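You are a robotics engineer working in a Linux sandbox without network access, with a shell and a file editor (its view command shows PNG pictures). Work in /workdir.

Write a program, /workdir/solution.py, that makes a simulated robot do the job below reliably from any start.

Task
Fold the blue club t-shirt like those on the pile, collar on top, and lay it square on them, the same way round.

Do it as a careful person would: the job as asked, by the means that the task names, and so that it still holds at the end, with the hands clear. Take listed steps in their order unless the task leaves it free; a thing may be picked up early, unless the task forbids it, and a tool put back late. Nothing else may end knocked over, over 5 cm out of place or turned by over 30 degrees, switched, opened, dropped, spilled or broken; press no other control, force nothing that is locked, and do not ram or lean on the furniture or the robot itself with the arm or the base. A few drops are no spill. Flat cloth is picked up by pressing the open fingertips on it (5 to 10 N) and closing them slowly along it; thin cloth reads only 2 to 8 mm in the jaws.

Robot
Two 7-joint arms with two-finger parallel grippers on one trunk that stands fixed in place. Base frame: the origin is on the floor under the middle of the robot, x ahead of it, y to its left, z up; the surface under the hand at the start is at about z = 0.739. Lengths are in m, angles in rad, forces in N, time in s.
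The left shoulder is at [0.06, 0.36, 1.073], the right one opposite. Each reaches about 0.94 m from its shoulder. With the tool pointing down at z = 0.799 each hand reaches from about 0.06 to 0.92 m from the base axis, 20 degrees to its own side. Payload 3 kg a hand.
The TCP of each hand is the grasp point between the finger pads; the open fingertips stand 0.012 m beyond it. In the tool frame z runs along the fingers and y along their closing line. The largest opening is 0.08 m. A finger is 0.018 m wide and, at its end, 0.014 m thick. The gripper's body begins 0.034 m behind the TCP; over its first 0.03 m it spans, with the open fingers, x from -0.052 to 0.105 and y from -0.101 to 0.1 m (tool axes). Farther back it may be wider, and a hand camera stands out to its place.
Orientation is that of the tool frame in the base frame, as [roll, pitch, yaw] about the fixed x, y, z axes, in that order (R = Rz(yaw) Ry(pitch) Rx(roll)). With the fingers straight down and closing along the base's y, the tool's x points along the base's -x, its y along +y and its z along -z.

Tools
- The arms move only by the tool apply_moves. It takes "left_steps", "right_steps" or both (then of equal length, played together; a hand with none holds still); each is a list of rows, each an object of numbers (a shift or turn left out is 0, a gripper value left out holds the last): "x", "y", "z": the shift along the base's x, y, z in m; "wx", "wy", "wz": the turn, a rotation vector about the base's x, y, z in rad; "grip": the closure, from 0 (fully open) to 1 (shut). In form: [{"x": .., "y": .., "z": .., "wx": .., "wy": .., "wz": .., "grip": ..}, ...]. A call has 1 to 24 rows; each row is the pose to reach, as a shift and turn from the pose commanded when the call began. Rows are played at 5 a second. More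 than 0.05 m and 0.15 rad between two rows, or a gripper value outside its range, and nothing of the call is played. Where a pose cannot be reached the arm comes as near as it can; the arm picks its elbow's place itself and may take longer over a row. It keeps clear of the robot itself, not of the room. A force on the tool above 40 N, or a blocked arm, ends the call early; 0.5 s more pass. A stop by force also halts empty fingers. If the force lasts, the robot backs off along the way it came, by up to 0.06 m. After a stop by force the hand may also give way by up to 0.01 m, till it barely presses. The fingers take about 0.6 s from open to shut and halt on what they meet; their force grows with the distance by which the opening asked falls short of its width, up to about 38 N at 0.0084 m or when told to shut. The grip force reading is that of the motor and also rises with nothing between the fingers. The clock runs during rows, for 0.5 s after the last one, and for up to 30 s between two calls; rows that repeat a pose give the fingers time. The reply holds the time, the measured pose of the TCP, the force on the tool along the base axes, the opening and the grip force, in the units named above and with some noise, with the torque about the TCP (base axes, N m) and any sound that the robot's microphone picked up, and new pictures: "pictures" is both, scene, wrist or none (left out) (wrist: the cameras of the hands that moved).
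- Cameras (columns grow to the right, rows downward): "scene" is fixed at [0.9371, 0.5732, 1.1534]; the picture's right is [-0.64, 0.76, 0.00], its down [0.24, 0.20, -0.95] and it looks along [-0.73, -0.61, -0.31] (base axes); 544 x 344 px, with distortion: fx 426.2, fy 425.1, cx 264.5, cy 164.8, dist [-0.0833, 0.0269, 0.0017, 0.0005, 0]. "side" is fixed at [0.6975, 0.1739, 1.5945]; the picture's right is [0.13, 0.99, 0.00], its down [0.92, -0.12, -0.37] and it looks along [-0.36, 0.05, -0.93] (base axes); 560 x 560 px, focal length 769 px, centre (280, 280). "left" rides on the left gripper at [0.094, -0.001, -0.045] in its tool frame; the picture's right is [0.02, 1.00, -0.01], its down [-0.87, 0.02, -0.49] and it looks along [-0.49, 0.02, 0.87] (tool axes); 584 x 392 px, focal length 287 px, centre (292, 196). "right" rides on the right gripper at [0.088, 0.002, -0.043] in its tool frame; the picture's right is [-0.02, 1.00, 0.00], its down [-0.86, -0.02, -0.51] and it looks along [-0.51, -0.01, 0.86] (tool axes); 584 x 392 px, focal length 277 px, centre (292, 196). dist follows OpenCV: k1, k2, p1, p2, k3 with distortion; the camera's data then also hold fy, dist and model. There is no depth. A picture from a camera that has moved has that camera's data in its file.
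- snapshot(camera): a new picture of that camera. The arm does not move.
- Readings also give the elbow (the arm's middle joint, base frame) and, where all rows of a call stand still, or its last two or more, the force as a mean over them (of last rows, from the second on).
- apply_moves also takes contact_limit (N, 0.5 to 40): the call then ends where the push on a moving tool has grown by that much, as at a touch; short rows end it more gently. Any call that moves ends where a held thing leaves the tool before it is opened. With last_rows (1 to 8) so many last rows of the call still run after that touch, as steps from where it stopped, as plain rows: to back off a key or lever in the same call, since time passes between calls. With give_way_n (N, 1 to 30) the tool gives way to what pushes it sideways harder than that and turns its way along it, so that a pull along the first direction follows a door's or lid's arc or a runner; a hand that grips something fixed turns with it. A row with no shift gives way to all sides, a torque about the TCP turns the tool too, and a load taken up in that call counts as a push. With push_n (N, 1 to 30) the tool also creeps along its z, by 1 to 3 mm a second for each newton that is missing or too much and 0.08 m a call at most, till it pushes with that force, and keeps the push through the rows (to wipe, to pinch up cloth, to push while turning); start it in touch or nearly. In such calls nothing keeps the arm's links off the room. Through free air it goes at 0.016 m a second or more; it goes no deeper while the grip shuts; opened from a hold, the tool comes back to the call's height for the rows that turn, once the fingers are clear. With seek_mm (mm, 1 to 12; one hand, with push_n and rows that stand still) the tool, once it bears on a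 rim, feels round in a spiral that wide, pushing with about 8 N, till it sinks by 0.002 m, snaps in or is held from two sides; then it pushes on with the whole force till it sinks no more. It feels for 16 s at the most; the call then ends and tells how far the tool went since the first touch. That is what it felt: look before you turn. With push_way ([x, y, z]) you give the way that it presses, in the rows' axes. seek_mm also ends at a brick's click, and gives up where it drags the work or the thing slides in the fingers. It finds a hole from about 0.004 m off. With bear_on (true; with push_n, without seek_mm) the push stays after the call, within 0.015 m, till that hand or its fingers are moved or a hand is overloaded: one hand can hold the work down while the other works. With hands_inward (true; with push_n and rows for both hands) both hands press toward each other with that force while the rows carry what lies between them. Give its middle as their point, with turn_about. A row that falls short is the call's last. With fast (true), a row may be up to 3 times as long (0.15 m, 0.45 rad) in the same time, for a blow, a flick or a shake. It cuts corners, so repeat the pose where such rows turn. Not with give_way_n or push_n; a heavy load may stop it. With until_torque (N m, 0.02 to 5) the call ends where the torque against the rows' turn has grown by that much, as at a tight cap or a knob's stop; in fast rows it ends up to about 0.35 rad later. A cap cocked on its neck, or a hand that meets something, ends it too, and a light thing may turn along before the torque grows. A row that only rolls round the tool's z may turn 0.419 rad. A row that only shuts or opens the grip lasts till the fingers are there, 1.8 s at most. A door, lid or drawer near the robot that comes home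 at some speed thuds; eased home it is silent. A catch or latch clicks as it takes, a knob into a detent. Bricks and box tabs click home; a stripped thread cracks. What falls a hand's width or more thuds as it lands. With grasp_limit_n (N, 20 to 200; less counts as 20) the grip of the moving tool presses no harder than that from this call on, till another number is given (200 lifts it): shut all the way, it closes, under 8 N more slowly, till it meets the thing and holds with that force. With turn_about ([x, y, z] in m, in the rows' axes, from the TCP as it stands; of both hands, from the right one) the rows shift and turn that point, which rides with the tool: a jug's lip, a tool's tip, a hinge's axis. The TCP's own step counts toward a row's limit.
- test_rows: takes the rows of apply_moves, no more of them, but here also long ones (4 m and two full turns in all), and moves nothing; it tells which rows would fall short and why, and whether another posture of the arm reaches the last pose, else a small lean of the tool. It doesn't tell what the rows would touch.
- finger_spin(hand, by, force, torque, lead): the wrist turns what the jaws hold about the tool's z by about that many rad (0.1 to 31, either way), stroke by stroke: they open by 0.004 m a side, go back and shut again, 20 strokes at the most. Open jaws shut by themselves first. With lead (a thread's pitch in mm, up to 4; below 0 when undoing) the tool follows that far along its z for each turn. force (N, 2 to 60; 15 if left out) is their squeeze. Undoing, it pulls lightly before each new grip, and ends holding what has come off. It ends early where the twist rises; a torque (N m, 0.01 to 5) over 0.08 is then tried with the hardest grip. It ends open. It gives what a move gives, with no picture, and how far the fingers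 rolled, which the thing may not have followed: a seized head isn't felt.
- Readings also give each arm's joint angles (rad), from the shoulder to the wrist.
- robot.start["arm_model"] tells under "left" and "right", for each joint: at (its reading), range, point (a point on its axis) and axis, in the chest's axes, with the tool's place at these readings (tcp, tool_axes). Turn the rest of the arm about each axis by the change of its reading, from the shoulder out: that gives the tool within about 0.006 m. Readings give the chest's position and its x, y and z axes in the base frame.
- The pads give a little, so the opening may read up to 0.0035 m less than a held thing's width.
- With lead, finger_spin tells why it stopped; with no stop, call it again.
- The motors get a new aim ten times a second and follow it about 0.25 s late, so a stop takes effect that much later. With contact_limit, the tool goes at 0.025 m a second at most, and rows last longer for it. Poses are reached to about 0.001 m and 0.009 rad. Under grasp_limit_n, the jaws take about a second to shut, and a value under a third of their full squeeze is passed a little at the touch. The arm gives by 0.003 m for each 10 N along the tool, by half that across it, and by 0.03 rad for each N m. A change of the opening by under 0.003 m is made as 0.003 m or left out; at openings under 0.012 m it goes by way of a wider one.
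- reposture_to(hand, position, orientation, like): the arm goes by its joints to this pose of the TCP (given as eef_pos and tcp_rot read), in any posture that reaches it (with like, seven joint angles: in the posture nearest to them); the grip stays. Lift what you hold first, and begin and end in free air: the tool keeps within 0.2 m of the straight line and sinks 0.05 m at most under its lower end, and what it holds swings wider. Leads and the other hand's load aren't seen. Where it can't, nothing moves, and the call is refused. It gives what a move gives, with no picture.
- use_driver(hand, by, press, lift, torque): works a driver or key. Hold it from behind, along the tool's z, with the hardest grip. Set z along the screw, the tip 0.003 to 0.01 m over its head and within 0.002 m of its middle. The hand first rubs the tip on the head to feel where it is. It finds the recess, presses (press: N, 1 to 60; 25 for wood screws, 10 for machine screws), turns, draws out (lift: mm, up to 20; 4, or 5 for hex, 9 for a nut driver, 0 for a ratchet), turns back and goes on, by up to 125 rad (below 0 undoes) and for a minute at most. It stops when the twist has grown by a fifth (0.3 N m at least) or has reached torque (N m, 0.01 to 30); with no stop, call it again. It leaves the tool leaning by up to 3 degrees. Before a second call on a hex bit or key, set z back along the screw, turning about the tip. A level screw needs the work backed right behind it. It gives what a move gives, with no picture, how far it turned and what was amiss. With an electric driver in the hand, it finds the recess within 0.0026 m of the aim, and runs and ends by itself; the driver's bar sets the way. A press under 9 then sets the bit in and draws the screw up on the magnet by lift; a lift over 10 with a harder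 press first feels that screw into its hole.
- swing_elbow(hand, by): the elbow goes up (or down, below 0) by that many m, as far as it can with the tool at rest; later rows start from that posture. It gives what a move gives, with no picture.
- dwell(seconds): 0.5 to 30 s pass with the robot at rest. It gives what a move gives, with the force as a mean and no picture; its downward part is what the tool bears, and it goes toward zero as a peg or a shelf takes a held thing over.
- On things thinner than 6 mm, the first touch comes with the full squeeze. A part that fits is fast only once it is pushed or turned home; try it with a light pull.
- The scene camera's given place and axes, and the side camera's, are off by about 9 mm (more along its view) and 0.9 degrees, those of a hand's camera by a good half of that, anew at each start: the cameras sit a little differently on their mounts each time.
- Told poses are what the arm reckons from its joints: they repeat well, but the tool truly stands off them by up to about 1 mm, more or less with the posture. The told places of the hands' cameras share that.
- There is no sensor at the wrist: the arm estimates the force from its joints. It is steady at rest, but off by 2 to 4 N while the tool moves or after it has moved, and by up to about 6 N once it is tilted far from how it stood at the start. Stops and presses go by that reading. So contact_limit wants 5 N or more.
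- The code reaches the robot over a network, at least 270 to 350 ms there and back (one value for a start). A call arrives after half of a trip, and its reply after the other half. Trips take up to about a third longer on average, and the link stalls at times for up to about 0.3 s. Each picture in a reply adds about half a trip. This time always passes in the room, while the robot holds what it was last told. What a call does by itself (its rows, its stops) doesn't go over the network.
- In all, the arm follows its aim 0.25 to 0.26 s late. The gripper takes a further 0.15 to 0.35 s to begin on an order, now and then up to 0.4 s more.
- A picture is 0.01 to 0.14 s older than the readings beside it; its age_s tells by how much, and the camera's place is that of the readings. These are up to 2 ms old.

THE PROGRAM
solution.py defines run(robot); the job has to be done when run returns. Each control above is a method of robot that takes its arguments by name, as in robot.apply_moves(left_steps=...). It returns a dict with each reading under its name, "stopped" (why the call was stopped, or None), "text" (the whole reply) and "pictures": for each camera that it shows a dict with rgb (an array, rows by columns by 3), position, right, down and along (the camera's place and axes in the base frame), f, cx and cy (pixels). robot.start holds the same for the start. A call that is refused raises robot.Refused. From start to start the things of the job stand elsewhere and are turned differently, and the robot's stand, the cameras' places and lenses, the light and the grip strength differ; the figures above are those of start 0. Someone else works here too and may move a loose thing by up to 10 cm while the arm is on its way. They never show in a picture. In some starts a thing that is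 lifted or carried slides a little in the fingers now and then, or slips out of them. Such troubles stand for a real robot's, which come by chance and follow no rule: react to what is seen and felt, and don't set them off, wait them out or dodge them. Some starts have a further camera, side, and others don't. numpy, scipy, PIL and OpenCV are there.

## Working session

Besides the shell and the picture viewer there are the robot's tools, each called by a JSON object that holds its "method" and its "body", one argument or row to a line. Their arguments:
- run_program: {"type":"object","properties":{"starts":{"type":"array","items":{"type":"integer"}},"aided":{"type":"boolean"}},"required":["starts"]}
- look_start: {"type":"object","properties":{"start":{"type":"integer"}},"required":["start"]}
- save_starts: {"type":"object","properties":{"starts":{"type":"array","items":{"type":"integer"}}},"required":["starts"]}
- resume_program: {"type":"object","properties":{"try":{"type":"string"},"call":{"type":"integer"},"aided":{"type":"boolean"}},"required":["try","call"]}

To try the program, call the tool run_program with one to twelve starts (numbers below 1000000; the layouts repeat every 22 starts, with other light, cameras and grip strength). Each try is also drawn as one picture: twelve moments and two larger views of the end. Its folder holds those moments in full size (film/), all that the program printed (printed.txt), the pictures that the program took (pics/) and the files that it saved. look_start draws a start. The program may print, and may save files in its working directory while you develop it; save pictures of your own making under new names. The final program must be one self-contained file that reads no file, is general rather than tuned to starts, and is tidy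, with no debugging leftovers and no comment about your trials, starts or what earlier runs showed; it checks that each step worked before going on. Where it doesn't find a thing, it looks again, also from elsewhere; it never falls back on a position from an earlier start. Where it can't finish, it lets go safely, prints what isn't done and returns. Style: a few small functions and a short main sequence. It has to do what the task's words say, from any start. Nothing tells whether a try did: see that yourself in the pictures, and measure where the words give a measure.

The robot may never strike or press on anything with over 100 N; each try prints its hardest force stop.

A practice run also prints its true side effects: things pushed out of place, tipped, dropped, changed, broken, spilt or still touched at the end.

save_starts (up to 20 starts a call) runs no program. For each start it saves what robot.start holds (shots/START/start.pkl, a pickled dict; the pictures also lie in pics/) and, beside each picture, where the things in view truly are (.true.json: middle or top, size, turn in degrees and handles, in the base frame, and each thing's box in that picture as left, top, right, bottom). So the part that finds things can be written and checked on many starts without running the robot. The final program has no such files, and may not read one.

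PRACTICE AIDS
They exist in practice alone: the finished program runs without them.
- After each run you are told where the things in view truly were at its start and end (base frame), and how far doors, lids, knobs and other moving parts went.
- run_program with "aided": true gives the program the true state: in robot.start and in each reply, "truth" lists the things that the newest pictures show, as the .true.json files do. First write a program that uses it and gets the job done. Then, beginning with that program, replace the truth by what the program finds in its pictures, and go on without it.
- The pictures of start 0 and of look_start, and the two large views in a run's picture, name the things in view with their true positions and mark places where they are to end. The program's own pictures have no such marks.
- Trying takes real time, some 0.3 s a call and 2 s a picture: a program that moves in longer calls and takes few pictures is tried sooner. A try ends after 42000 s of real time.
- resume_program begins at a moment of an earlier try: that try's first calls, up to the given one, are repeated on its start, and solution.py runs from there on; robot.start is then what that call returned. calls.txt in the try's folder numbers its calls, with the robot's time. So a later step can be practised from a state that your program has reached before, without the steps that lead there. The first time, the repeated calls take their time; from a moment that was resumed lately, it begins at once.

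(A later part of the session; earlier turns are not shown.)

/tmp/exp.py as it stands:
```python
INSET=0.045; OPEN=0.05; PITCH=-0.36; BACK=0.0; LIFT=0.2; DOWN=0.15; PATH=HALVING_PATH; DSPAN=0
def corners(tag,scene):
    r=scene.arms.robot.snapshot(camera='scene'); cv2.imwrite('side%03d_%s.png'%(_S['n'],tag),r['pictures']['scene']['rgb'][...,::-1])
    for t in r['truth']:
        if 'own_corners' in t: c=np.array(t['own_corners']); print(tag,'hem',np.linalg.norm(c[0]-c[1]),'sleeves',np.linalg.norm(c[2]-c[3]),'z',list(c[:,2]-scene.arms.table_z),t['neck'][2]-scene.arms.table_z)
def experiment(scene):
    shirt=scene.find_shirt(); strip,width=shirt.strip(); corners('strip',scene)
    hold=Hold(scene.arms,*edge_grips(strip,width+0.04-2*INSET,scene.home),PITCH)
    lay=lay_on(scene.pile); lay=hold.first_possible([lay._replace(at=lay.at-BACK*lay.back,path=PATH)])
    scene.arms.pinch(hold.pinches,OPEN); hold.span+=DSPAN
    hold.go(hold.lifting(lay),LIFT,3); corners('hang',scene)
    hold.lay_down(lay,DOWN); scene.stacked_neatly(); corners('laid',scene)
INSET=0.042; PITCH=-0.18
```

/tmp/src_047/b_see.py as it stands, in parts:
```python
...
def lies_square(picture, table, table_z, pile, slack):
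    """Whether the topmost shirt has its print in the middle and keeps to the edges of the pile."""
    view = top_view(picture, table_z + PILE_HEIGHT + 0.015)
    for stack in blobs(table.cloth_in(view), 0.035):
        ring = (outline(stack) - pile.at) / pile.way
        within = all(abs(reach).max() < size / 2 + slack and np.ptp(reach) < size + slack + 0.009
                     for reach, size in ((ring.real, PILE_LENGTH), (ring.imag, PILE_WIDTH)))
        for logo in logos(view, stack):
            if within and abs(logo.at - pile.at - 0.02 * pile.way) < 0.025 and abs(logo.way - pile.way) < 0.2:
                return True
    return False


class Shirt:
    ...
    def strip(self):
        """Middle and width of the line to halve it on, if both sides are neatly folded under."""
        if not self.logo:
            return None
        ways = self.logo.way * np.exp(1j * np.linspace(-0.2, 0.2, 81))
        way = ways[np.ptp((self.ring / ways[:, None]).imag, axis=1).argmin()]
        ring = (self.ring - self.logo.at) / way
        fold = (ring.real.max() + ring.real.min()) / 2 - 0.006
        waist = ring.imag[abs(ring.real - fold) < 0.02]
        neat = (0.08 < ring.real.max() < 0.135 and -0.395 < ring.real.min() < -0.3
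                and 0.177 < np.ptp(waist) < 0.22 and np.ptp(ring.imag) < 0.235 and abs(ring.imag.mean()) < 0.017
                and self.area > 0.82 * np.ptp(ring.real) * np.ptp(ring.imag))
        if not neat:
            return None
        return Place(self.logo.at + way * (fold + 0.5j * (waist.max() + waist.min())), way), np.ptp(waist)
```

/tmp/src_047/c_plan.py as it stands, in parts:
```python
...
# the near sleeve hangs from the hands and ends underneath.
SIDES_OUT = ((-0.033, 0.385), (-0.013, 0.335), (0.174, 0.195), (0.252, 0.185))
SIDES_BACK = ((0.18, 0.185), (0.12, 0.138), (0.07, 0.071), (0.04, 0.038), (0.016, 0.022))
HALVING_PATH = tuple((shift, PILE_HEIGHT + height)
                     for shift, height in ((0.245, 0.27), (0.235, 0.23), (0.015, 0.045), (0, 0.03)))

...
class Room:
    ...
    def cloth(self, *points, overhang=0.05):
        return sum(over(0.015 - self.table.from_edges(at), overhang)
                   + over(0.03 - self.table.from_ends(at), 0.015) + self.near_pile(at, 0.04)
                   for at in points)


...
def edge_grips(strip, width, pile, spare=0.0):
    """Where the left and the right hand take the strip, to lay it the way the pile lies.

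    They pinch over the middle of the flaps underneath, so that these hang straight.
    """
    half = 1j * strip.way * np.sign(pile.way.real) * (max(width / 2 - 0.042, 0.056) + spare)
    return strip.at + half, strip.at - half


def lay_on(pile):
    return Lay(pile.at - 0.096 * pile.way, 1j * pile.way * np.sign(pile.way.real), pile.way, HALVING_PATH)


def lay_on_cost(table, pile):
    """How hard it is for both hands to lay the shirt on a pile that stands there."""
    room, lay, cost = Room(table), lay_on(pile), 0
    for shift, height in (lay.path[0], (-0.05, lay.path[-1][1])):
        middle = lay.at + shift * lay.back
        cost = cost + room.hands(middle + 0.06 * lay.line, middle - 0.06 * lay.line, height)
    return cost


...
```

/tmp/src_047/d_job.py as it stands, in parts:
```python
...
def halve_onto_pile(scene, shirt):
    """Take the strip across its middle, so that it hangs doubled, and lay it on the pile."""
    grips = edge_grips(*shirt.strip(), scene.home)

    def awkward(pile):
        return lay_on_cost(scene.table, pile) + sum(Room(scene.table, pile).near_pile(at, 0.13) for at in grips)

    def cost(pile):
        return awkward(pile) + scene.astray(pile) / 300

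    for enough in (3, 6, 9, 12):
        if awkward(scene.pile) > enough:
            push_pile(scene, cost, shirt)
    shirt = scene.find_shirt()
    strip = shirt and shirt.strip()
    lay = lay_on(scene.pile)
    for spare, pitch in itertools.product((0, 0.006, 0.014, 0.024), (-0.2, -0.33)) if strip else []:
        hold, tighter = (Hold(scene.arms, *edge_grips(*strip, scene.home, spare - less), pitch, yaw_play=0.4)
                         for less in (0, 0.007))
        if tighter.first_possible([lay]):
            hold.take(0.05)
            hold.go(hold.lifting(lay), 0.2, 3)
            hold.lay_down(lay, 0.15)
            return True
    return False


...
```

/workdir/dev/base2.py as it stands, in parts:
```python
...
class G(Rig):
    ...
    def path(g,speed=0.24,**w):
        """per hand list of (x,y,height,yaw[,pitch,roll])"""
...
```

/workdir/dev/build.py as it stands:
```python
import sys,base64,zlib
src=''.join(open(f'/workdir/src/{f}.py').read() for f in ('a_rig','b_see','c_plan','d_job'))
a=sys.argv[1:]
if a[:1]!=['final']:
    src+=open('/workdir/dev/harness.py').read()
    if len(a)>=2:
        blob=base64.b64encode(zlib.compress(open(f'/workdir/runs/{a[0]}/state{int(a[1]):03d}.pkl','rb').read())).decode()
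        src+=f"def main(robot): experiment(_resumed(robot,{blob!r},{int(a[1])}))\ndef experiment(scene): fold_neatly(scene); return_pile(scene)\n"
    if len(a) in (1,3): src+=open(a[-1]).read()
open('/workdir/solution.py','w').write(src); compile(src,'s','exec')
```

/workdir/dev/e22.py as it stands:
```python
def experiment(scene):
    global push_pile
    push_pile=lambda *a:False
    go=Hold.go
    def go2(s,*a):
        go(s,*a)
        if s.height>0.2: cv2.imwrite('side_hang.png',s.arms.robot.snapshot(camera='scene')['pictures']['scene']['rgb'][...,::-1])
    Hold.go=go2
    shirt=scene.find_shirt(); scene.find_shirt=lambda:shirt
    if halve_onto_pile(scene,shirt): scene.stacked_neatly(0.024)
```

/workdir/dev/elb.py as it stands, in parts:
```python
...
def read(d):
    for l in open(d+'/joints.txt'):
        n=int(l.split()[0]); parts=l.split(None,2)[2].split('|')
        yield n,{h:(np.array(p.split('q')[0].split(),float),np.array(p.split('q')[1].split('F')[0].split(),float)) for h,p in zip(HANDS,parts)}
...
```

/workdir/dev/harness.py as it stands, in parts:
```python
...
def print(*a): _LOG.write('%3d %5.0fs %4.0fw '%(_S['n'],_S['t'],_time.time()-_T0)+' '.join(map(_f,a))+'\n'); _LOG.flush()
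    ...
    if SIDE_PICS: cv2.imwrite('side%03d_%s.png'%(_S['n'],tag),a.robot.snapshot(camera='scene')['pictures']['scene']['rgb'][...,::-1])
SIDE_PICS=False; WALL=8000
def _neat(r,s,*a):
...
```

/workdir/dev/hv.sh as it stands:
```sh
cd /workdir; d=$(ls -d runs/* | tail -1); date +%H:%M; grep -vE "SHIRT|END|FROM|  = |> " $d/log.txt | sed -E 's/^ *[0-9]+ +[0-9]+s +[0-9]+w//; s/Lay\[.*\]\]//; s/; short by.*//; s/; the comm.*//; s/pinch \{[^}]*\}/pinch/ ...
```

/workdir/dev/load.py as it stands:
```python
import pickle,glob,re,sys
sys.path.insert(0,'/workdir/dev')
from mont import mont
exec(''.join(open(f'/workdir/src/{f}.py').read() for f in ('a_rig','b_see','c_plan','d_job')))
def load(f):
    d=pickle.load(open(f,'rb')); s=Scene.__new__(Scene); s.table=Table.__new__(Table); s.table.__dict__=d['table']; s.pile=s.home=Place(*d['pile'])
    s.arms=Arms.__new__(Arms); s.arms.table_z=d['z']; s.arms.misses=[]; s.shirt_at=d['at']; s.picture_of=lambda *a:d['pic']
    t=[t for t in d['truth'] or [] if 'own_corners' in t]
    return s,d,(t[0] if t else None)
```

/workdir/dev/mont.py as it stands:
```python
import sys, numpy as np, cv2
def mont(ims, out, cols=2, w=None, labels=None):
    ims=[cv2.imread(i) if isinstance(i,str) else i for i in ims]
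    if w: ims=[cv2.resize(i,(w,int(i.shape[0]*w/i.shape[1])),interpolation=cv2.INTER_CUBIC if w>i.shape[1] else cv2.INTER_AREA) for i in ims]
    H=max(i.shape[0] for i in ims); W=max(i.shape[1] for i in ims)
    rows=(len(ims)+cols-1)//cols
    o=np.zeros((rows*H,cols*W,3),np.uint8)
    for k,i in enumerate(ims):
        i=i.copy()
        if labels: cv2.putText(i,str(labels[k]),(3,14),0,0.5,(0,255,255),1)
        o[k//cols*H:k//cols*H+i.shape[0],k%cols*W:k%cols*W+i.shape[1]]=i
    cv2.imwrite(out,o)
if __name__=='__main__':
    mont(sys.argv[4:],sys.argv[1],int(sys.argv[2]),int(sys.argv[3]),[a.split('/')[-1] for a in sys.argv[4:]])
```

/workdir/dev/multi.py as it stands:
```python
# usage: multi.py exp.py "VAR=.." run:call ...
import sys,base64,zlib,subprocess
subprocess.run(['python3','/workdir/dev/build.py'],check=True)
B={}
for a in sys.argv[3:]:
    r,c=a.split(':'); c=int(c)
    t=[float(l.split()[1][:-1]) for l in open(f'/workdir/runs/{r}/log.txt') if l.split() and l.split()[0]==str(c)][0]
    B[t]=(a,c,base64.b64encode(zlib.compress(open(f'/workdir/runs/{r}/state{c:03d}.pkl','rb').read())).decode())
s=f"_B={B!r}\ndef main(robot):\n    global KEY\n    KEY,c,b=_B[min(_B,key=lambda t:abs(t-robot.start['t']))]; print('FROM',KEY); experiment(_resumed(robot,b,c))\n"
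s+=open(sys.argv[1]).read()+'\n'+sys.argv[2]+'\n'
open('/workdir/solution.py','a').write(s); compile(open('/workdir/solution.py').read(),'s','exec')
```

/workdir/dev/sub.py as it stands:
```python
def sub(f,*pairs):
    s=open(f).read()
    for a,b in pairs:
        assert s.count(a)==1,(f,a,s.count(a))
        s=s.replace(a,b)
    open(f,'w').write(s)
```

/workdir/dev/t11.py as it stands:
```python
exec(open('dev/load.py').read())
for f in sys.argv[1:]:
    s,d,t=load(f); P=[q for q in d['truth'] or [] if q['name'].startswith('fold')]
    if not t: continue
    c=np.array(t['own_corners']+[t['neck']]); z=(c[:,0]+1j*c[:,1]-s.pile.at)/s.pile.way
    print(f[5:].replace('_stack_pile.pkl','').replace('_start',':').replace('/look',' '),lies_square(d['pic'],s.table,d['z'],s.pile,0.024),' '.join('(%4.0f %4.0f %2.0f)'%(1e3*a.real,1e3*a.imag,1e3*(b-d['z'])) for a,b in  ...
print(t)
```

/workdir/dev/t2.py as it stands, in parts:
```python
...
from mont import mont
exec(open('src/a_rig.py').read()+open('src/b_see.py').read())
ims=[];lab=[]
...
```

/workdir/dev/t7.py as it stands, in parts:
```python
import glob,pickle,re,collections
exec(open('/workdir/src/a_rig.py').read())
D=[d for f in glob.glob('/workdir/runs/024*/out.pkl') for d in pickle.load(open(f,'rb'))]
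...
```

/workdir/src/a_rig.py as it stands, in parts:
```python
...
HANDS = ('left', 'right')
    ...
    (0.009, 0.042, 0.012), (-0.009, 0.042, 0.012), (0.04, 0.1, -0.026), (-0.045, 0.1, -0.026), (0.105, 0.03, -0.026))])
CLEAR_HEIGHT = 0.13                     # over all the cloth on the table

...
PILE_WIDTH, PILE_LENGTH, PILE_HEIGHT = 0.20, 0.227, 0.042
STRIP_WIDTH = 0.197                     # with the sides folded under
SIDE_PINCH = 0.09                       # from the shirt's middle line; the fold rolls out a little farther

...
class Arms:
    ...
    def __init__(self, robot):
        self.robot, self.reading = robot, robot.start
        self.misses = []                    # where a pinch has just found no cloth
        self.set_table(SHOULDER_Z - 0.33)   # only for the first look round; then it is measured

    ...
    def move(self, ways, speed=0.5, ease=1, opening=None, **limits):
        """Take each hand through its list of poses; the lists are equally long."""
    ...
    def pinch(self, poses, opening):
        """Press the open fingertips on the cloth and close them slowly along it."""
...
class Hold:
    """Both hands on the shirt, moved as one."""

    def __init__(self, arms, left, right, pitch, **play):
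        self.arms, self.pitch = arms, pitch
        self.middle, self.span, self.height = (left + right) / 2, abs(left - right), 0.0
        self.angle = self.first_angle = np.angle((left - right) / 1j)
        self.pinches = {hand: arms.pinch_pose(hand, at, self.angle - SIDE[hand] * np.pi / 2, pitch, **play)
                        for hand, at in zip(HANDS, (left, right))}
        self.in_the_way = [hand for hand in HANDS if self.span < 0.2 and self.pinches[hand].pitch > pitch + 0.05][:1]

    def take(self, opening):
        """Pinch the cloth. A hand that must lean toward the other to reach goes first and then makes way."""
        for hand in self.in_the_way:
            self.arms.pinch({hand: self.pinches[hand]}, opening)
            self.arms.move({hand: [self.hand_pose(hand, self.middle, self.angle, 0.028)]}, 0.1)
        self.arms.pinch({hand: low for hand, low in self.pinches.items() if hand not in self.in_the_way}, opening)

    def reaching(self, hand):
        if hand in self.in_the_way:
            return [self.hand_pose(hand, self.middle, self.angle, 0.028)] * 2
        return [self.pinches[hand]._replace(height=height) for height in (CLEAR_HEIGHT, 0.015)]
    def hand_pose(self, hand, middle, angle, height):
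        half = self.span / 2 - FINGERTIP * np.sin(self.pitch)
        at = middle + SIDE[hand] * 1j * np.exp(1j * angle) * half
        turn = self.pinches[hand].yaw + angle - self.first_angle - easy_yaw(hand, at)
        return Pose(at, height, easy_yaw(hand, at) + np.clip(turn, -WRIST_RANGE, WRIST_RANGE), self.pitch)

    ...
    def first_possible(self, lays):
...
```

```bash
cd /workdir; python3 - <<'E'
exec(open('dev/sub.py').read())
sub('src/a_rig.py',
('''    def __init__(self, arms, left, right, pitch, **play):
        self.arms, self.pitch = arms, pitch
''','''    def __init__(self, arms, left, right, pitch, **play):
        self.arms, self.pitch, self.first = arms, pitch, []
'''),
('''        self.in_the_way = [hand for hand in HANDS if self.span < 0.2 and self.pinches[hand].pitch > pitch + 0.05][:1]

    def take(self, opening):
        """Pinch the cloth. A hand that must lean toward the other to reach goes first and then makes way."""
        for hand in self.in_the_way:
            self.arms.pinch({hand: self.pinches[hand]}, opening)
            self.arms.move({hand: [self.hand_pose(hand, self.middle, self.angle, 0.028)]}, 0.1)
        self.arms.pinch({hand: low for hand, low in self.pinches.items() if hand not in self.in_the_way}, opening)

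    def reaching(self, hand):
        if hand in self.in_the_way:
''','''
    def rolled_in(self, in_turn):
        """Have the fingers point inward once they hold; `in_turn`, one hand does so first to make way."""
        self.pitch = ROLLED_IN
        self.first = [max(HANDS, key=lambda hand: self.pinches[hand].pitch)] if in_turn else []
        return self

    def take(self, opening):
        """Pinch the cloth. A hand that comes second opens less, as a part is gathered already."""
        for hand in self.first:
            self.arms.pinch({hand: self.pinches[hand]}, opening)
            self.arms.move({hand: [self.hand_pose(hand, self.middle, self.angle, 0.028)]}, 0.1)
            opening *= 0.72
        self.arms.pinch({hand: low for hand, low in self.pinches.items() if hand not in self.first}, opening)

    def reaching(self, hand):
        if hand in self.first:
'''),
('''CLEAR_HEIGHT = 0.13 ''','''ROLLED_IN = -0.52                       # pitch that keeps the hanging side flaps from swinging out
CLEAR_HEIGHT = 0.13 '''))
sub('src/c_plan.py',
('((0.245, 0.27), (0.235, 0.23), (0.015, 0.045), (0, 0.03))','((0.233, 0.26), (0.223, 0.22), (0.015, 0.053), (0, 0.038))'),
('''    """Where the left and the right hand take the strip, to lay it the way the pile lies.

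    They pinch over the middle of the flaps underneath, so that these hang straight.
    """
    half = 1j * strip.way * np.sign(pile.way.real) * (max(width / 2 - 0.042, 0.056) + spare)
''','''    """Where the left and the right hand take the strip and its flaps, to lay it the way the pile lies."""
    half = 1j * strip.way * np.sign(pile.way.real) * (width / 2 - 0.027 + spare)
'''),
('pile.at - 0.096 * pile.way','pile.at - 0.084 * pile.way'),
('middle + 0.06 * lay.line, middle - 0.06 * lay.line','middle + 0.07 * lay.line, middle - 0.07 * lay.line'))
sub('src/d_job.py',
('''    for spare, pitch in itertools.product((0, 0.006, 0.014, 0.024), (-0.2, -0.33)) if strip else []:
        hold, tighter = (Hold(scene.arms, *edge_grips(*strip, scene.home, spare - less), pitch, yaw_play=0.4)
                         for less in (0, 0.007))
        if tighter.first_possible([lay]):
            hold.take(0.05)
''','''    stances = ((-0.08, False), (-0.18, False), (-0.08, True), (-0.33, True))
    for spare, (pitch, in_turn) in itertools.product((0, 0.007, -0.012), stances) if strip else []:
        hold, tighter = (Hold(scene.arms, *edge_grips(*strip, scene.home, spare - less), pitch,
                              yaw_play=0.4).rolled_in(in_turn) for less in (0, 0.007))
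        if tighter.first_possible([lay]) and hold.first_possible([lay]):
            hold.take(0.07)
'''))
sub('src/b_see.py',
('np.ptp(ring.imag) < 0.235','np.ptp(ring.imag) < 0.224'),('self.area > 0.82 *','self.area > 0.845 *'),
('abs(logo.at - pile.at - 0.02 * pile.way) < 0.025','abs(logo.at - pile.at - 0.015 * pile.way) < 0.025'))
E
python3 dev/t8.py runs/044* runs/043* 2>/dev/null | cut -c10-140 | awk '{print $1,$(NF-6),$(NF-4),$(NF-1),$NF}' | column -c 160; cat dev/t3.py; cat dev/bad.sh
```

```text
exec(open('dev/load.py').read())
import time
from multiprocessing import Pool
r=0.004
def px(z): return (int((0.8-z.imag)/r),int((1.15-z.real)/r))
def rect(im,p,l,w,c):
    cv2.polylines(im,[np.array([px(p.at+p.way*(a*l/2+1j*b*w/2)) for a,b in ((1,1),(1.2,0),(1,-1),(-1,-1),(-1,1))])],True,c,1)
class S: pass
class Done(Exception): pass
def one(item):
    global push_pile,Hold
    k,(td,tp,zt)=item; rng=np.random.default_rng(); N=lambda s:s*complex(*rng.normal(size=2))
    T=Table.__new__(Table); T.__dict__=td; home=Place(*tp); sc=Scene.__new__(Scene); sc.table=T; sc.pile=sc.home=home; sc.arms=None
    im=np.zeros((250,400,3),'u1'); im[cv2.resize(((T.from_edges(GRID)>0)&(T.from_ends(GRID)>0))[25:525,50:850][::-1,::-1].astype('u1'),(400,250))>0]=(50,60,70)
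    cnt=[0,1.]
    def push_pile(scene,goal,shirt=None):
        fs=distance_from(shirt.mask) if shirt else np.ones(GRID.shape)
        for h,poses,after in plan_pushes(T,scene.pile,goal,fs,not shirt):
            scene.pile=Place(after.at+N(.006),after.way*np.exp(1j*N(.06).real)); cnt[0]+=1
            cnt[1]=min(cnt[1],covers(fs,after.at+after.way*patch((-.115,.115),(-.1,.1))).min(),covers(fs,poses[0].at+np.exp(1j*poses[0].yaw)*np.array([.05j,-.05j])).min()); return True
        return False
    s=S(); s.mask=abs(GRID-0.7+0.15j*np.sign(home.at.imag))<0.1
    sc.find_shirt=lambda:None; make_room(sc,s)
    pile=sc.pile; room=sc.room(); rect(im,home,.227,.2,(255,100,0)); rect(im,pile,.227,.2,(255,200,200)); strips=side_fold_plans(sc)
    l=plan_lays(room,0.55,(1,-1))[0]; hs=np.array([l.at+l.line*.275,l.at-l.line*.275])
    msg=['%2d r%d near %.2f'%(k,cnt[0],T.near/T.way.real)]
    for sn,col in ((1,(0,255,0)),(-1,(0,0,255))):
        lay=plan_lays(room,0.31,(sn,),strips)[0]; E=lay.path[0][0]+0.03; rect(im,Place(lay.at+lay.back*(E/2-.02),lay.back),E,.336,col)
        best=[]
        for (ch,side),l in strips.items():
            hp=lay.at+side*1j*lay.back*.095; g=room.side_grasps(ch,hp+lay.back*(E-.07),hp)
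            best.append((g+l[0][0],g,Place(l[0][1].at+l[0][1].back*.1+N(.01),l[0][1].line*SIDE[ch])))
        t,g,st=min(best,key=lambda x:x[0]); rect(im,st,.47,.205,(0,255,255) if sn>0 else (0,150,255))
        s.mask=outside(GRID,st,.48,.21)<0; s.strip=lambda:(st,0.205); sc.pile=pile; cnt[:]=[0,1.]; sc.find_shirt=lambda:None
        halve_onto_pile(sc,s); q=sc.pile; n,gap=cnt; grips=np.array(edge_grips(st,.205,home))
        rect(im,q,.227,.2,(255,0,255) if sn>0 else (160,0,160)); cnt[0]=0
        try: return_pile(sc)
        except Trouble: pass
        msg.append('| E%.2f pin %4.1f str %4.1f p%d lay %4.1f gap %.3f %.2f back %d %3.1f R%.2f ov%.2f'%(E,g,t-g,n,lay_on_cost(T,q),gap,outside(grips,q).min(),cnt[0],sc.astray(sc.pile),max(abs(g_-SHOULDER[h]) for g_,h in zip(grips,HANDS)),-T.from_edges(GRID[s.mask]).min()))
    return ' '.join(msg),im,k
R=Pool(2).map(one,list(kv for kv in pickle.load(open(sys.argv[1] if sys.argv[1:] else 'dev/layouts.pkl','rb')).items() if not sys.argv[2:] or str(kv[0]) in sys.argv[2:]))
for m,_,_ in R: print(m)
mont([x[1] for x in R],'v/m.png',4,None,[x[2] for x in R])
awk '{bad=0; for(i=1;i<=NF;i++){ if($i=="lay"&&$(i+1)>16)bad=1; if($i=="str"&&$(i+1)>45)bad=1; if($i=="pin"&&$(i+1)>25)bad=1; if($i=="back"&&($(i+1)>5||$(i+2)>12))bad=1; if($i=="gap"&&$(i+1)<0)bad=1}; if(bad)print}' /tmp/t3.txtbash: column: command not found
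```

```bash
cd /workdir; python3 dev/t8.py runs/044* 2>/dev/null | cut -c10-140 | awk '{printf "%s %s %s %s %s; ", $1,$(NF-6),$(NF-4),$(NF-1),$NF}'; echo; (time python3 dev/t3.py > /tmp/t3.txt) 2>&1 | grep real; wc -l /tmp/t3.txt; sh dev/bad.sh; sort -k4 -n /tmp/t3.txt | tail -6
```

```text
23 0.193 -0.378 0.88 True; 23 0.199 -0.368 0.88 True; 25 0.207 -0.391 0.83 False; 25 0.200 -0.366 0.90 True; 26 0.197 -0.342 0.87 True; 26 0.196 -0.353 0.85 False; 27 0.193 -0.366 0.87 True; 29 0.209 -0.381 0.83 False; 29 0.200 -0.383 0.91 True; 29 0.209 -0.376 0.91 True; 30 0.201 -0.352 0.91 True; 34 0.198 -0.375 0.89 True; 36 0.200 -0.342 0.89 True; 38 0.202 -0.366 0.90 True; 41 0.200 -0.367 0.90 True; 41 0.211 -0.380 0.88 True; 50 0.200 -0.351 0.86 True; 55 0.197 -0.372 0.92 True; 55 0.196 -0.370 0.92 True; 
real	1m59.334s
45 /tmp/t3.txt
27 r0 near 0.25 | E0.47 pin  2.3 str 15.5 p4 lay 24.0 gap 0.032 0.12 back 2 1.4 R0.66 ov-0.09 | E0.47 pin  3.2 str  7.3 p2 lay  3.2 gap 0.018 0.22 back 2 3.8 R0.72 ov-0.08
34 r0 near 0.50 | E0.37 pin 16.4 str 28.4 p1 lay 29.0 gap 0.009 0.16 back 1 0.5 R0.81 ov0.02 | E0.31 pin  4.7 str 28.4 p2 lay 55.8 gap 0.020 0.14 back 1 1.7 R0.80 ov0.04
 6 r1 near 0.49 | E0.31 pin  4.7 str 24.0 p2 lay  5.2 gap 0.031 0.23 back 3 1.9 R0.79 ov0.03 | E0.31 pin  7.3 str 24.0 p1 lay  8.2 gap 0.025 0.21 back 1 3.0 R0.80 ov0.02
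50 r1 near 0.49 | E0.31 pin  4.7 str 23.6 p2 lay  6.5 gap 0.032 0.24 back 2 1.0 R0.80 ov0.02 | E0.31 pin  5.3 str 23.6 p2 lay  8.1 gap 0.033 0.23 back 2 1.1 R0.80 ov0.02
34 r0 near 0.50 | E0.37 pin 16.4 str 28.4 p1 lay 29.0 gap 0.009 0.16 back 1 0.5 R0.81 ov0.02 | E0.31 pin  4.7 str 28.4 p2 lay 55.8 gap 0.020 0.14 back 1 1.7 R0.80 ov0.04
19 r0 near 0.51 | E0.31 pin 15.5 str 28.8 p2 lay  6.9 gap 0.045 0.26 back 2 1.2 R0.81 ov0.03 | E0.31 pin  7.3 str 28.8 p2 lay  9.9 gap 0.035 0.25 back 2 0.3 R0.80 ov0.03
11 r1 near 0.52 | E0.31 pin  7.5 str 31.8 p2 lay  8.4 gap 0.026 0.27 back 1 1.3 R0.81 ov0.03 | E0.31 pin  7.3 str 31.8 p1 lay  7.6 gap 0.024 0.22 back 2 0.4 R0.81 ov0.04
41 r0 near 0.52 | E0.31 pin 15.5 str 29.9 p2 lay  6.4 gap 0.029 0.24 back 2 0.3 R0.79 ov0.05 | E0.31 pin  7.3 str 29.9 p2 lay  4.8 gap 0.016 0.23 back 2 4.8 R0.80 ov0.04
```

```bash
cd /workdir; sed -i 's/WALL=8000/WALL=6500/' dev/harness.py; python3 dev/multi.py dev/e22.py "" 047_start45:241
```

```text
(no output)
```

{"method": "resume_program", "body": {
  "try": "047_start45",
  "call": 241,
  "aided": true
}}

```text
start 45: the program ran to its end; ended at 678 s after 22 calls; force stops 0; side effects: club pile was pushed out of place; picture: runs/058_start45/film.png
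truly, at the start (base frame, m): blue club t-shirt middle [0.65, -0.131, 0.77], its own corners (two of the hem, then the upper outer ends) [[0.591, -0.076, 0.741], [0.626, -0.151, 0.744], [0.599, -0.201, 0.741], [0.643, -0.026, 0.741]], the middle of its top edge [0.725, -0.199, 0.749], 18% lying open; folded club t-shirt middle [0.566, -0.558, 0.771], turned -86.0 degrees; folded club t-shirt middle [0.58, -0.559, 0.75], turned -88.0 degrees
truly, at the end (base frame, m): blue club t-shirt middle [0.619, -0.26, 0.798], its own corners (two of the hem, then the upper outer ends) [[0.713, -0.197, 0.789], [0.713, -0.253, 0.806], [0.65, -0.229, 0.797], [0.674, -0.29, 0.814]], the middle of its top edge [0.732, -0.246, 0.785], 26% lying open
```

```bash
cd /workdir; sh dev/hv.sh; python3 dev/build.py
```

```text
00:29
   lay  span 0.125
   lay  span 0.139
   pinch {l:[6.6 37.2] r:[6.5 30.8]} [0.017 0.017]
 STACK True -0.124 0.121 -0.1 0.101 W [0.192 0.193 0.199 0.198] fill 0.923 [P[(0.022,-0.004) 3]] [0.086]
058:45 262 True (  97   41 49) (  85  -14 66) (  29   23 57) (  39  -42 74) ( 105  -11 45)
```

```bash
cd /workdir; python3 dev/looks.py 5 330 0.165 runs/05[34678]*/look*stack*; cp v/m.png v/a.png; python3 - <<'E'
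import sys,cv2,glob,pickle,numpy as np
sys.path.insert(0,'dev'); from mont import mont
for f in sorted(glob.glob('runs/05[0-8]*/look*stack*'))+sorted(glob.glob('runs/047_start[35][145]/look*stack*')):
    d=pickle.load(open(f,'rb')); t=[t for t in d['truth'] if 'own_corners' in t][0]; c=np.array(t['corners']); z=(c[:,0]+1j*c[:,1]-d['pile'][0])/d['pile'][1]
    print(f[5:16],np.round(np.sort_complex(z)*1000).tolist(),round(t['top_z']-d['z'],3))
E
```

```text
050_start52 [(-126+87j), (-115-96j), (86+112j), (109-86j)] 0.084
051_start52 [(-119+95j), (-116-96j), (76+132j), (109-77j)] 0.084
052_start52 [(-119+92j), (-108-100j), (88+131j), (112-81j)] 0.082
053_start45 [(-120-87j), (-115+99j), (97+108j), (114-116j)] 0.076
054_start45 [(-117+95j), (-116-97j), (98+98j), (105-108j)] 0.077
056_start52 [(-118+88j), (-113-98j), (87+116j), (104-89j)] 0.083
057_start45 [(-117+96j), (-110-98j), (96+106j), (118-87j)] 0.081
058_start45 [(-114+91j), (-109-100j), (101+94j), (113-96j)] 0.086
047_start34 [(-117-89j), (-114+91j), (99+105j), (111-94j)] 0.078
047_start34 [(-115-86j), (-107+95j), (105+104j), (113-96j)] 0.078
047_start51 [(-115-105j), (-110+104j), (109-106j), (114+80j)] 0.076
047_start51 [(-108+107j), (-107-102j), (116+89j), (117-97j)] 0.076
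047_start55 [(-111+93j), (-107-88j), (103+111j), (122-81j)] 0.087
047_start55 [(-113-86j), (-108+95j), (107+103j), (117-90j)] 0.087
```

View /workdir/v/m.png

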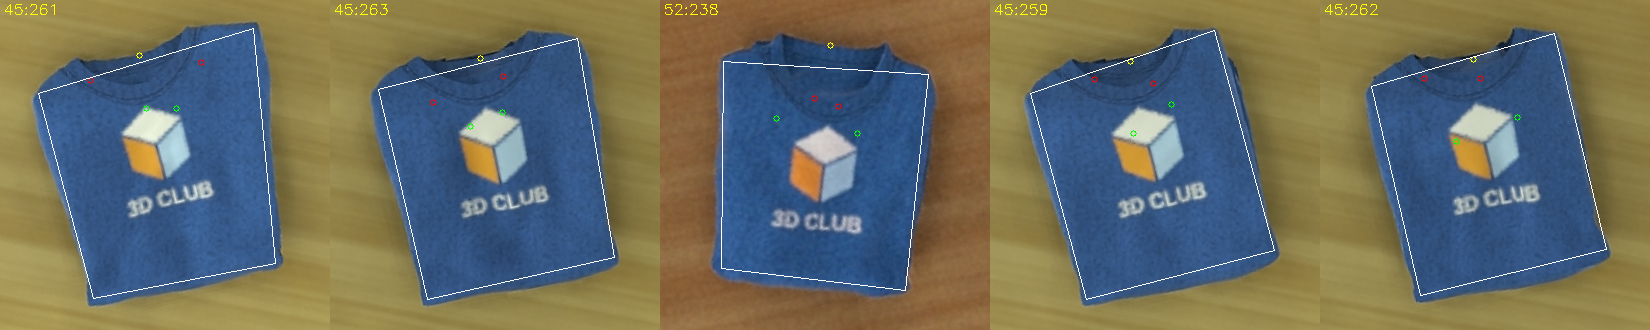

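```bash
cd /workdir; for r in $(ls -d runs/* | cut -c1-8 | uniq); do d=$(ls -d $r* | head -1); echo "$(grep -hE "^(SIDES_OUT|SIDES_BACK|SIDE_PINCH) =" $d/solution.py | sed -E 's/ *#.*//; s/SIDES?_[A-Z]* = //; s/0\././g; s/, /,/g' | tr '\n' ' ') ${r#runs/}"; done | awk '{k=$0; sub(/ [0-9]+$/,"",k); if(k!=p)print; p=k}'; for r in 028 033 034 035 036 037 038; do python3 dev/t8.py runs/$r* 2>/dev/null | cut -c1-14,19-80 | head -5; done
```

```text
((-.035,.385),(-.015,.335),(.175,.195),(.255,.185)) ((.18,.185),(.10,.14),(.04,.06),(.018,.022))  019
.092 ((-.025,.385),(-.005,.335),(.18,.203),(.26,.193)) ((.187,.193),(.104,.146),(.04,.06),(.018,.022))  032
.09 ((-.033,.385),(-.013,.335),(.174,.195),(.252,.185)) ((.18,.185),(.1,.14),(.039,.058),(.018,.022))  039
.09 ((-.033,.385),(-.013,.335),(.174,.195),(.252,.185)) ((.18,.185),(.12,.138),(.07,.071),(.04,.038),(.016,.022))  044
038_start10    back  -45  -98   97 |  -89  108 |  -91  110 | hem  -57   51 p
038_start10    back  -45 -102   96 |  -79  110 | -101  109 | hem  -52   53 p
038_start11    back  -30 -110   96 | -107  102 | -105   95 | hem  -67   32 p
038_start13    back  130 -101  116 |  -92  120 |  -99  118 | hem  -75   98 p
038_start14    back  -40  -99  109 |  -84  117 |  -93  116 | hem  -54   52 p
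```

```bash
cd /workdir; python3 - <<'E'
exec(open('dev/sub.py').read())
sub('src/a_rig.py',('STRIP_WIDTH = 0.197','STRIP_WIDTH = 0.205'),('SIDE_PINCH = 0.09  ','SIDE_PINCH = 0.094 '))
sub('src/c_plan.py',('((-0.033, 0.385), (-0.013, 0.335), (0.174, 0.195), (0.252, 0.185))','((-0.021, 0.389), (-0.001, 0.339), (0.184, 0.204), (0.263, 0.194))'),
('((0.18, 0.185), (0.12, 0.138), (0.07, 0.071),','((0.188, 0.194), (0.125, 0.144), (0.073, 0.074),'))
sub('src/b_see.py',('0.177 < np.ptp(waist) < 0.22 and np.ptp(ring.imag) < 0.224','0.185 < np.ptp(waist) < 0.225 and np.ptp(ring.imag) < 0.232'))
E
python3 dev/build.py
```

```text
(no output)
```

{"method": "run_program", "body": {
  "starts": [34,41,50,26,42,44,46,53,27,29,36,38],
  "aided": true
}}

```text
start 34: the program ran to its end; ended at 656 s after 240 calls; force stops 0; side effects: none; picture: runs/059_start34/film.png
truly, at the start (base frame, m): blue club t-shirt middle [0.795, 0.069, 0.77], its own corners (two of the hem, then the upper outer ends) [[0.735, 0.122, 0.742], [0.772, 0.048, 0.745], [0.746, -0.002, 0.741], [0.786, 0.174, 0.741]], the middle of its top edge [0.873, 0.003, 0.749], 18% lying open; folded club t-shirt middle [0.834, -0.391, 0.771], turned -67.0 degrees; folded club t-shirt middle [0.847, -0.394, 0.75], turned -70.0 degrees
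truly, at the end (base frame, m): blue club t-shirt middle [0.757, 0.079, 0.748], its own corners (two of the hem, then the upper outer ends) [[0.61, 0.239, 0.749], [0.593, -0.09, 0.751], [0.84, -0.165, 0.744], [0.853, 0.32, 0.766]], the middle of its top edge [0.722, 0.083, 0.764], 52% lying open; folded club t-shirt middle [0.834, -0.391, 0.771], turned -67.0 degrees; folded club t-shirt middle [0.847, -0.394, 0.75], turned -70.0 degrees

start 41: the program ran to its end; ended at 623 s after 227 calls; force stops 0; side effects: none; picture: runs/059_start41/film.png
truly, at the start (base frame, m): blue club t-shirt middle [0.81, -0.019, 0.779], its own corners (two of the hem, then the upper outer ends) [[0.757, 0.042, 0.751], [0.785, -0.036, 0.754], [0.752, -0.083, 0.751], [0.814, 0.086, 0.751]], the middle of its top edge [0.878, -0.095, 0.759], 18% lying open; folded club t-shirt middle [0.735, -0.458, 0.781], turned -100.0 degrees; folded club t-shirt middle [0.745, -0.465, 0.76], turned -103.0 degrees
truly, at the end (base frame, m): blue club t-shirt middle [0.783, -0.002, 0.764], its own corners (two of the hem, then the upper outer ends) [[0.738, 0.116, 0.78], [0.795, 0.185, 0.755], [0.647, 0.093, 0.752], [0.888, -0.204, 0.766]], the middle of its top edge [0.774, -0.123, 0.751], 41% lying open; folded club t-shirt middle [0.735, -0.458, 0.781], turned -100.0 degrees; folded club t-shirt middle [0.745, -0.465, 0.76], turned -103.0 degrees

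start 50: the program ran to its end; ended at 726 s after 277 calls; force stops 0; side effects: club pile was pushed out of place; picture: runs/059_start50/film.png
truly, at the start (base frame, m): blue club t-shirt middle [0.717, -0.054, 0.767], its own corners (two of the hem, then the upper outer ends) [[0.651, -0.007, 0.739], [0.696, -0.077, 0.742], [0.675, -0.129, 0.739], [0.697, 0.049, 0.739]], the middle of its top edge [0.801, -0.112, 0.747], 18% lying open; folded club t-shirt middle [0.68, -0.378, 0.769], turned -79.0 degrees; folded club t-shirt middle [0.692, -0.383, 0.748], turned -82.0 degrees
truly, at the end (base frame, m): blue club t-shirt middle [0.778, -0.009, 0.747], its own corners (two of the hem, then the upper outer ends) [[0.889, -0.278, 0.742], [0.742, -0.011, 0.75], [0.847, 0.268, 0.755], [0.615, -0.138, 0.739]], the middle of its top edge [0.711, 0.128, 0.739], 48% lying open; folded club t-shirt middle [0.692, -0.496, 0.769], turned -85.0 degrees; folded club t-shirt middle [0.707, -0.491, 0.748], turned -85.0 degrees

start 26: the program ran to its end; ended at 640 s after 235 calls; force stops 0; side effects: none; picture: runs/059_start26/film.png
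truly, at the start (base frame, m): blue club t-shirt middle [0.557, 0.055, 0.762], its own corners (two of the hem, then the upper outer ends) [[0.478, 0.07, 0.734], [0.548, 0.026, 0.737], [0.551, -0.031, 0.733], [0.495, 0.14, 0.733]], the middle of its top edge [0.657, 0.038, 0.741], 18% lying open; folded club t-shirt middle [0.412, -0.363, 0.763], turned -88.0 degrees; folded club t-shirt middle [0.426, -0.364, 0.743], turned -91.0 degrees
truly, at the end (base frame, m): blue club t-shirt middle [0.41, -0.362, 0.791], its own corners (two of the hem, then the upper outer ends) [[0.461, -0.285, 0.783], [0.502, -0.446, 0.788], [0.446, -0.313, 0.81], [0.465, -0.375, 0.788]], the middle of its top edge [0.533, -0.352, 0.775], 28% lying open; folded club t-shirt middle [0.417, -0.363, 0.763], turned -86.0 degrees; folded club t-shirt middle [0.424, -0.361, 0.743], turned -89.0 degrees

start 42: the program ran to its end; ended at 598 s after 225 calls; force stops 0; side effects: none; picture: runs/059_start42/film.png
truly, at the start (base frame, m): blue club t-shirt middle [0.642, -0.082, 0.762], its own corners (two of the hem, then the upper outer ends) [[0.586, -0.024, 0.734], [0.618, -0.101, 0.737], [0.588, -0.149, 0.733], [0.64, 0.023, 0.733]], the middle of its top edge [0.715, -0.153, 0.741], 18% lying open; folded club t-shirt middle [0.424, -0.463, 0.763], turned -112.0 degrees
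truly, at the end (base frame, m): blue club t-shirt middle [0.585, -0.036, 0.736], its own corners (two of the hem, then the upper outer ends) [[0.864, 0.006, 0.748], [0.753, -0.279, 0.753], [0.376, -0.202, 0.746], [0.566, 0.242, 0.747]], the middle of its top edge [0.376, 0.044, 0.734], 92% lying open; folded club t-shirt middle [0.424, -0.463, 0.763], turned -112.0 degrees; folded club t-shirt middle [0.428, -0.48, 0.742], turned -115.0 degrees

start 44: the program ran to its end; ended at 568 s after 199 calls; force stops 0; side effects: none; picture: runs/059_start44/film.png
truly, at the start (base frame, m): blue club t-shirt middle [0.612, -0.123, 0.771], its own corners (two of the hem, then the upper outer ends) [[0.537, -0.151, 0.743], [0.62, -0.153, 0.746], [0.652, -0.199, 0.743], [0.515, -0.082, 0.743]], the middle of its top edge [0.707, -0.085, 0.751], 18% lying open; folded club t-shirt middle [0.739, -0.409, 0.773], turned -92.0 degrees; folded club t-shirt middle [0.75, -0.421, 0.752], turned -94.0 degrees
truly, at the end (base frame, m): blue club t-shirt middle [0.727, -0.402, 0.797], its own corners (two of the hem, then the upper outer ends) [[0.837, -0.36, 0.787], [0.821, -0.486, 0.792], [0.79, -0.411, 0.788], [0.776, -0.431, 0.799]], the middle of its top edge [0.845, -0.401, 0.782], 29% lying open

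start 46: the program ran to its end; ended at 560 s after 209 calls; force stops 0; side effects: none; picture: runs/059_start46/film.png
truly, at the start (base frame, m): blue club t-shirt middle [0.585, -0.031, 0.763], its own corners (two of the hem, then the upper outer ends) [[0.505, -0.024, 0.735], [0.579, -0.061, 0.738], [0.587, -0.117, 0.734], [0.516, 0.048, 0.734]], the middle of its top edge [0.687, -0.039, 0.742], 17% lying open; folded club t-shirt middle [0.633, -0.423, 0.764], turned -102.0 degrees; folded club t-shirt middle [0.641, -0.431, 0.744], turned -105.0 degrees
truly, at the end (base frame, m): blue club t-shirt middle [0.621, -0.422, 0.792], its own corners (two of the hem, then the upper outer ends) [[0.739, -0.388, 0.78], [0.682, -0.528, 0.78], [0.66, -0.432, 0.786], [0.645, -0.457, 0.795]], the middle of its top edge [0.739, -0.439, 0.776], 28% lying open; folded club t-shirt middle [0.629, -0.421, 0.764], turned -104.0 degrees; folded club t-shirt middle [0.637, -0.426, 0.744], turned -107.0 degrees

start 53: the program ran to its end; ended at 666 s after 259 calls; force stops 0; side effects: none; picture: runs/059_start53/film.png
truly, at the start (base frame, m): blue club t-shirt middle [0.497, 0.12, 0.766], its own corners (two of the hem, then the upper outer ends) [[0.436, 0.172, 0.737], [0.475, 0.099, 0.741], [0.45, 0.048, 0.737], [0.485, 0.224, 0.737]], the middle of its top edge [0.576, 0.055, 0.745], 18% lying open; folded club t-shirt middle [0.615, -0.188, 0.767], turned -101.0 degrees; folded club t-shirt middle [0.623, -0.204, 0.746], turned -104.0 degrees
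truly, at the end (base frame, m): blue club t-shirt middle [0.586, -0.188, 0.795], its own corners (two of the hem, then the upper outer ends) [[0.68, -0.187, 0.796], [0.664, -0.229, 0.789], [0.632, -0.227, 0.793], [0.639, -0.183, 0.803]], the middle of its top edge [0.708, -0.227, 0.779], 28% lying open; folded club t-shirt middle [0.599, -0.184, 0.767], turned -104.0 degrees; folded club t-shirt middle [0.611, -0.197, 0.746], turned -104.0 degrees

start 27: the program ran to its end; ended at 664 s after 247 calls; force stops 0; side effects: none; picture: runs/059_start27/film.png
truly, at the start (base frame, m): blue club t-shirt middle [0.471, -0.027, 0.763], its own corners (two of the hem, then the upper outer ends) [[0.399, 0.009, 0.734], [0.455, -0.053, 0.737], [0.443, -0.108, 0.734], [0.435, 0.072, 0.734]], the middle of its top edge [0.563, -0.07, 0.742], 18% lying open; folded club t-shirt middle [0.446, -0.348, 0.764], turned -86.0 degrees; folded club t-shirt middle [0.459, -0.352, 0.743], turned -88.0 degrees
truly, at the end (base frame, m): blue club t-shirt middle [0.433, -0.345, 0.792], its own corners (two of the hem, then the upper outer ends) [[0.502, -0.239, 0.778], [0.532, -0.413, 0.778], [0.478, -0.335, 0.781], [0.47, -0.303, 0.794]], the middle of its top edge [0.555, -0.347, 0.776], 28% lying open; folded club t-shirt middle [0.443, -0.345, 0.764], turned -85.0 degrees; folded club t-shirt middle [0.451, -0.342, 0.743], turned -85.0 degrees

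start 29: the program ran to its end; ended at 747 s after 277 calls; force stops 0; side effects: club pile was pushed out of place; picture: runs/059_start29/film.png
truly, at the start (base frame, m): blue club t-shirt middle [0.726, 0.027, 0.773], its own corners (two of the hem, then the upper outer ends) [[0.806, 0.031, 0.744], [0.728, 0.058, 0.748], [0.712, 0.113, 0.744], [0.805, -0.042, 0.744]], the middle of its top edge [0.624, 0.022, 0.752], 18% lying open; folded club t-shirt middle [0.731, 0.36, 0.774], turned 107.0 degrees; folded club t-shirt middle [0.717, 0.358, 0.753], turned 104.0 degrees
truly, at the end (base frame, m): blue club t-shirt middle [0.578, -0.032, 0.752], its own corners (two of the hem, then the upper outer ends) [[0.302, -0.082, 0.759], [0.479, -0.246, 0.753], [0.798, -0.084, 0.745], [0.572, 0.089, 0.744]], the middle of its top edge [0.716, 0.03, 0.746], 74% lying open; folded club t-shirt middle [0.717, 0.487, 0.774], turned 84.0 degrees; folded club t-shirt middle [0.703, 0.492, 0.753], turned 85.0 degrees

start 36: the program ran to its end; ended at 683 s after 255 calls; force stops 0; side effects: club pile was pushed out of place; picture: runs/059_start36/film.png
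truly, at the start (base frame, m): blue club t-shirt middle [0.551, 0.092, 0.769], its own corners (two of the hem, then the upper outer ends) [[0.473, 0.112, 0.74], [0.54, 0.063, 0.743], [0.539, 0.006, 0.74], [0.496, 0.181, 0.74]], the middle of its top edge [0.65, 0.067, 0.748], 18% lying open; folded club t-shirt middle [0.623, -0.19, 0.77], turned -42.0 degrees; folded club t-shirt middle [0.635, -0.188, 0.749], turned -45.0 degrees
truly, at the end (base frame, m): blue club t-shirt middle [0.555, -0.054, 0.753], its own corners (two of the hem, then the upper outer ends) [[0.601, 0.148, 0.746], [0.713, -0.031, 0.74], [0.603, -0.194, 0.74], [0.353, 0.057, 0.74]], the middle of its top edge [0.505, -0.177, 0.753], 50% lying open; folded club t-shirt middle [0.678, -0.413, 0.77], turned -99.0 degrees; folded club t-shirt middle [0.69, -0.413, 0.749], turned -99.0 degrees

start 38: the program ran to its end; ended at 715 s after 266 calls; force stops 0; side effects: none; picture: runs/059_start38/film.png
truly, at the start (base frame, m): blue club t-shirt middle [0.516, 0.14, 0.768], its own corners (two of the hem, then the upper outer ends) [[0.44, 0.167, 0.739], [0.503, 0.112, 0.742], [0.497, 0.056, 0.739], [0.468, 0.233, 0.739]], the middle of its top edge [0.613, 0.108, 0.747], 18% lying open; folded club t-shirt middle [0.564, -0.224, 0.769], turned -83.0 degrees; folded club t-shirt middle [0.577, -0.228, 0.748], turned -85.0 degrees
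truly, at the end (base frame, m): blue club t-shirt middle [0.535, -0.222, 0.797], its own corners (two of the hem, then the upper outer ends) [[0.615, -0.197, 0.786], [0.615, -0.266, 0.785], [0.578, -0.183, 0.812], [0.577, -0.231, 0.8]], the middle of its top edge [0.672, -0.215, 0.781], 27% lying open; folded club t-shirt middle [0.555, -0.226, 0.769], turned -85.0 degrees; folded club t-shirt middle [0.57, -0.223, 0.748], turned -85.0 degrees
```

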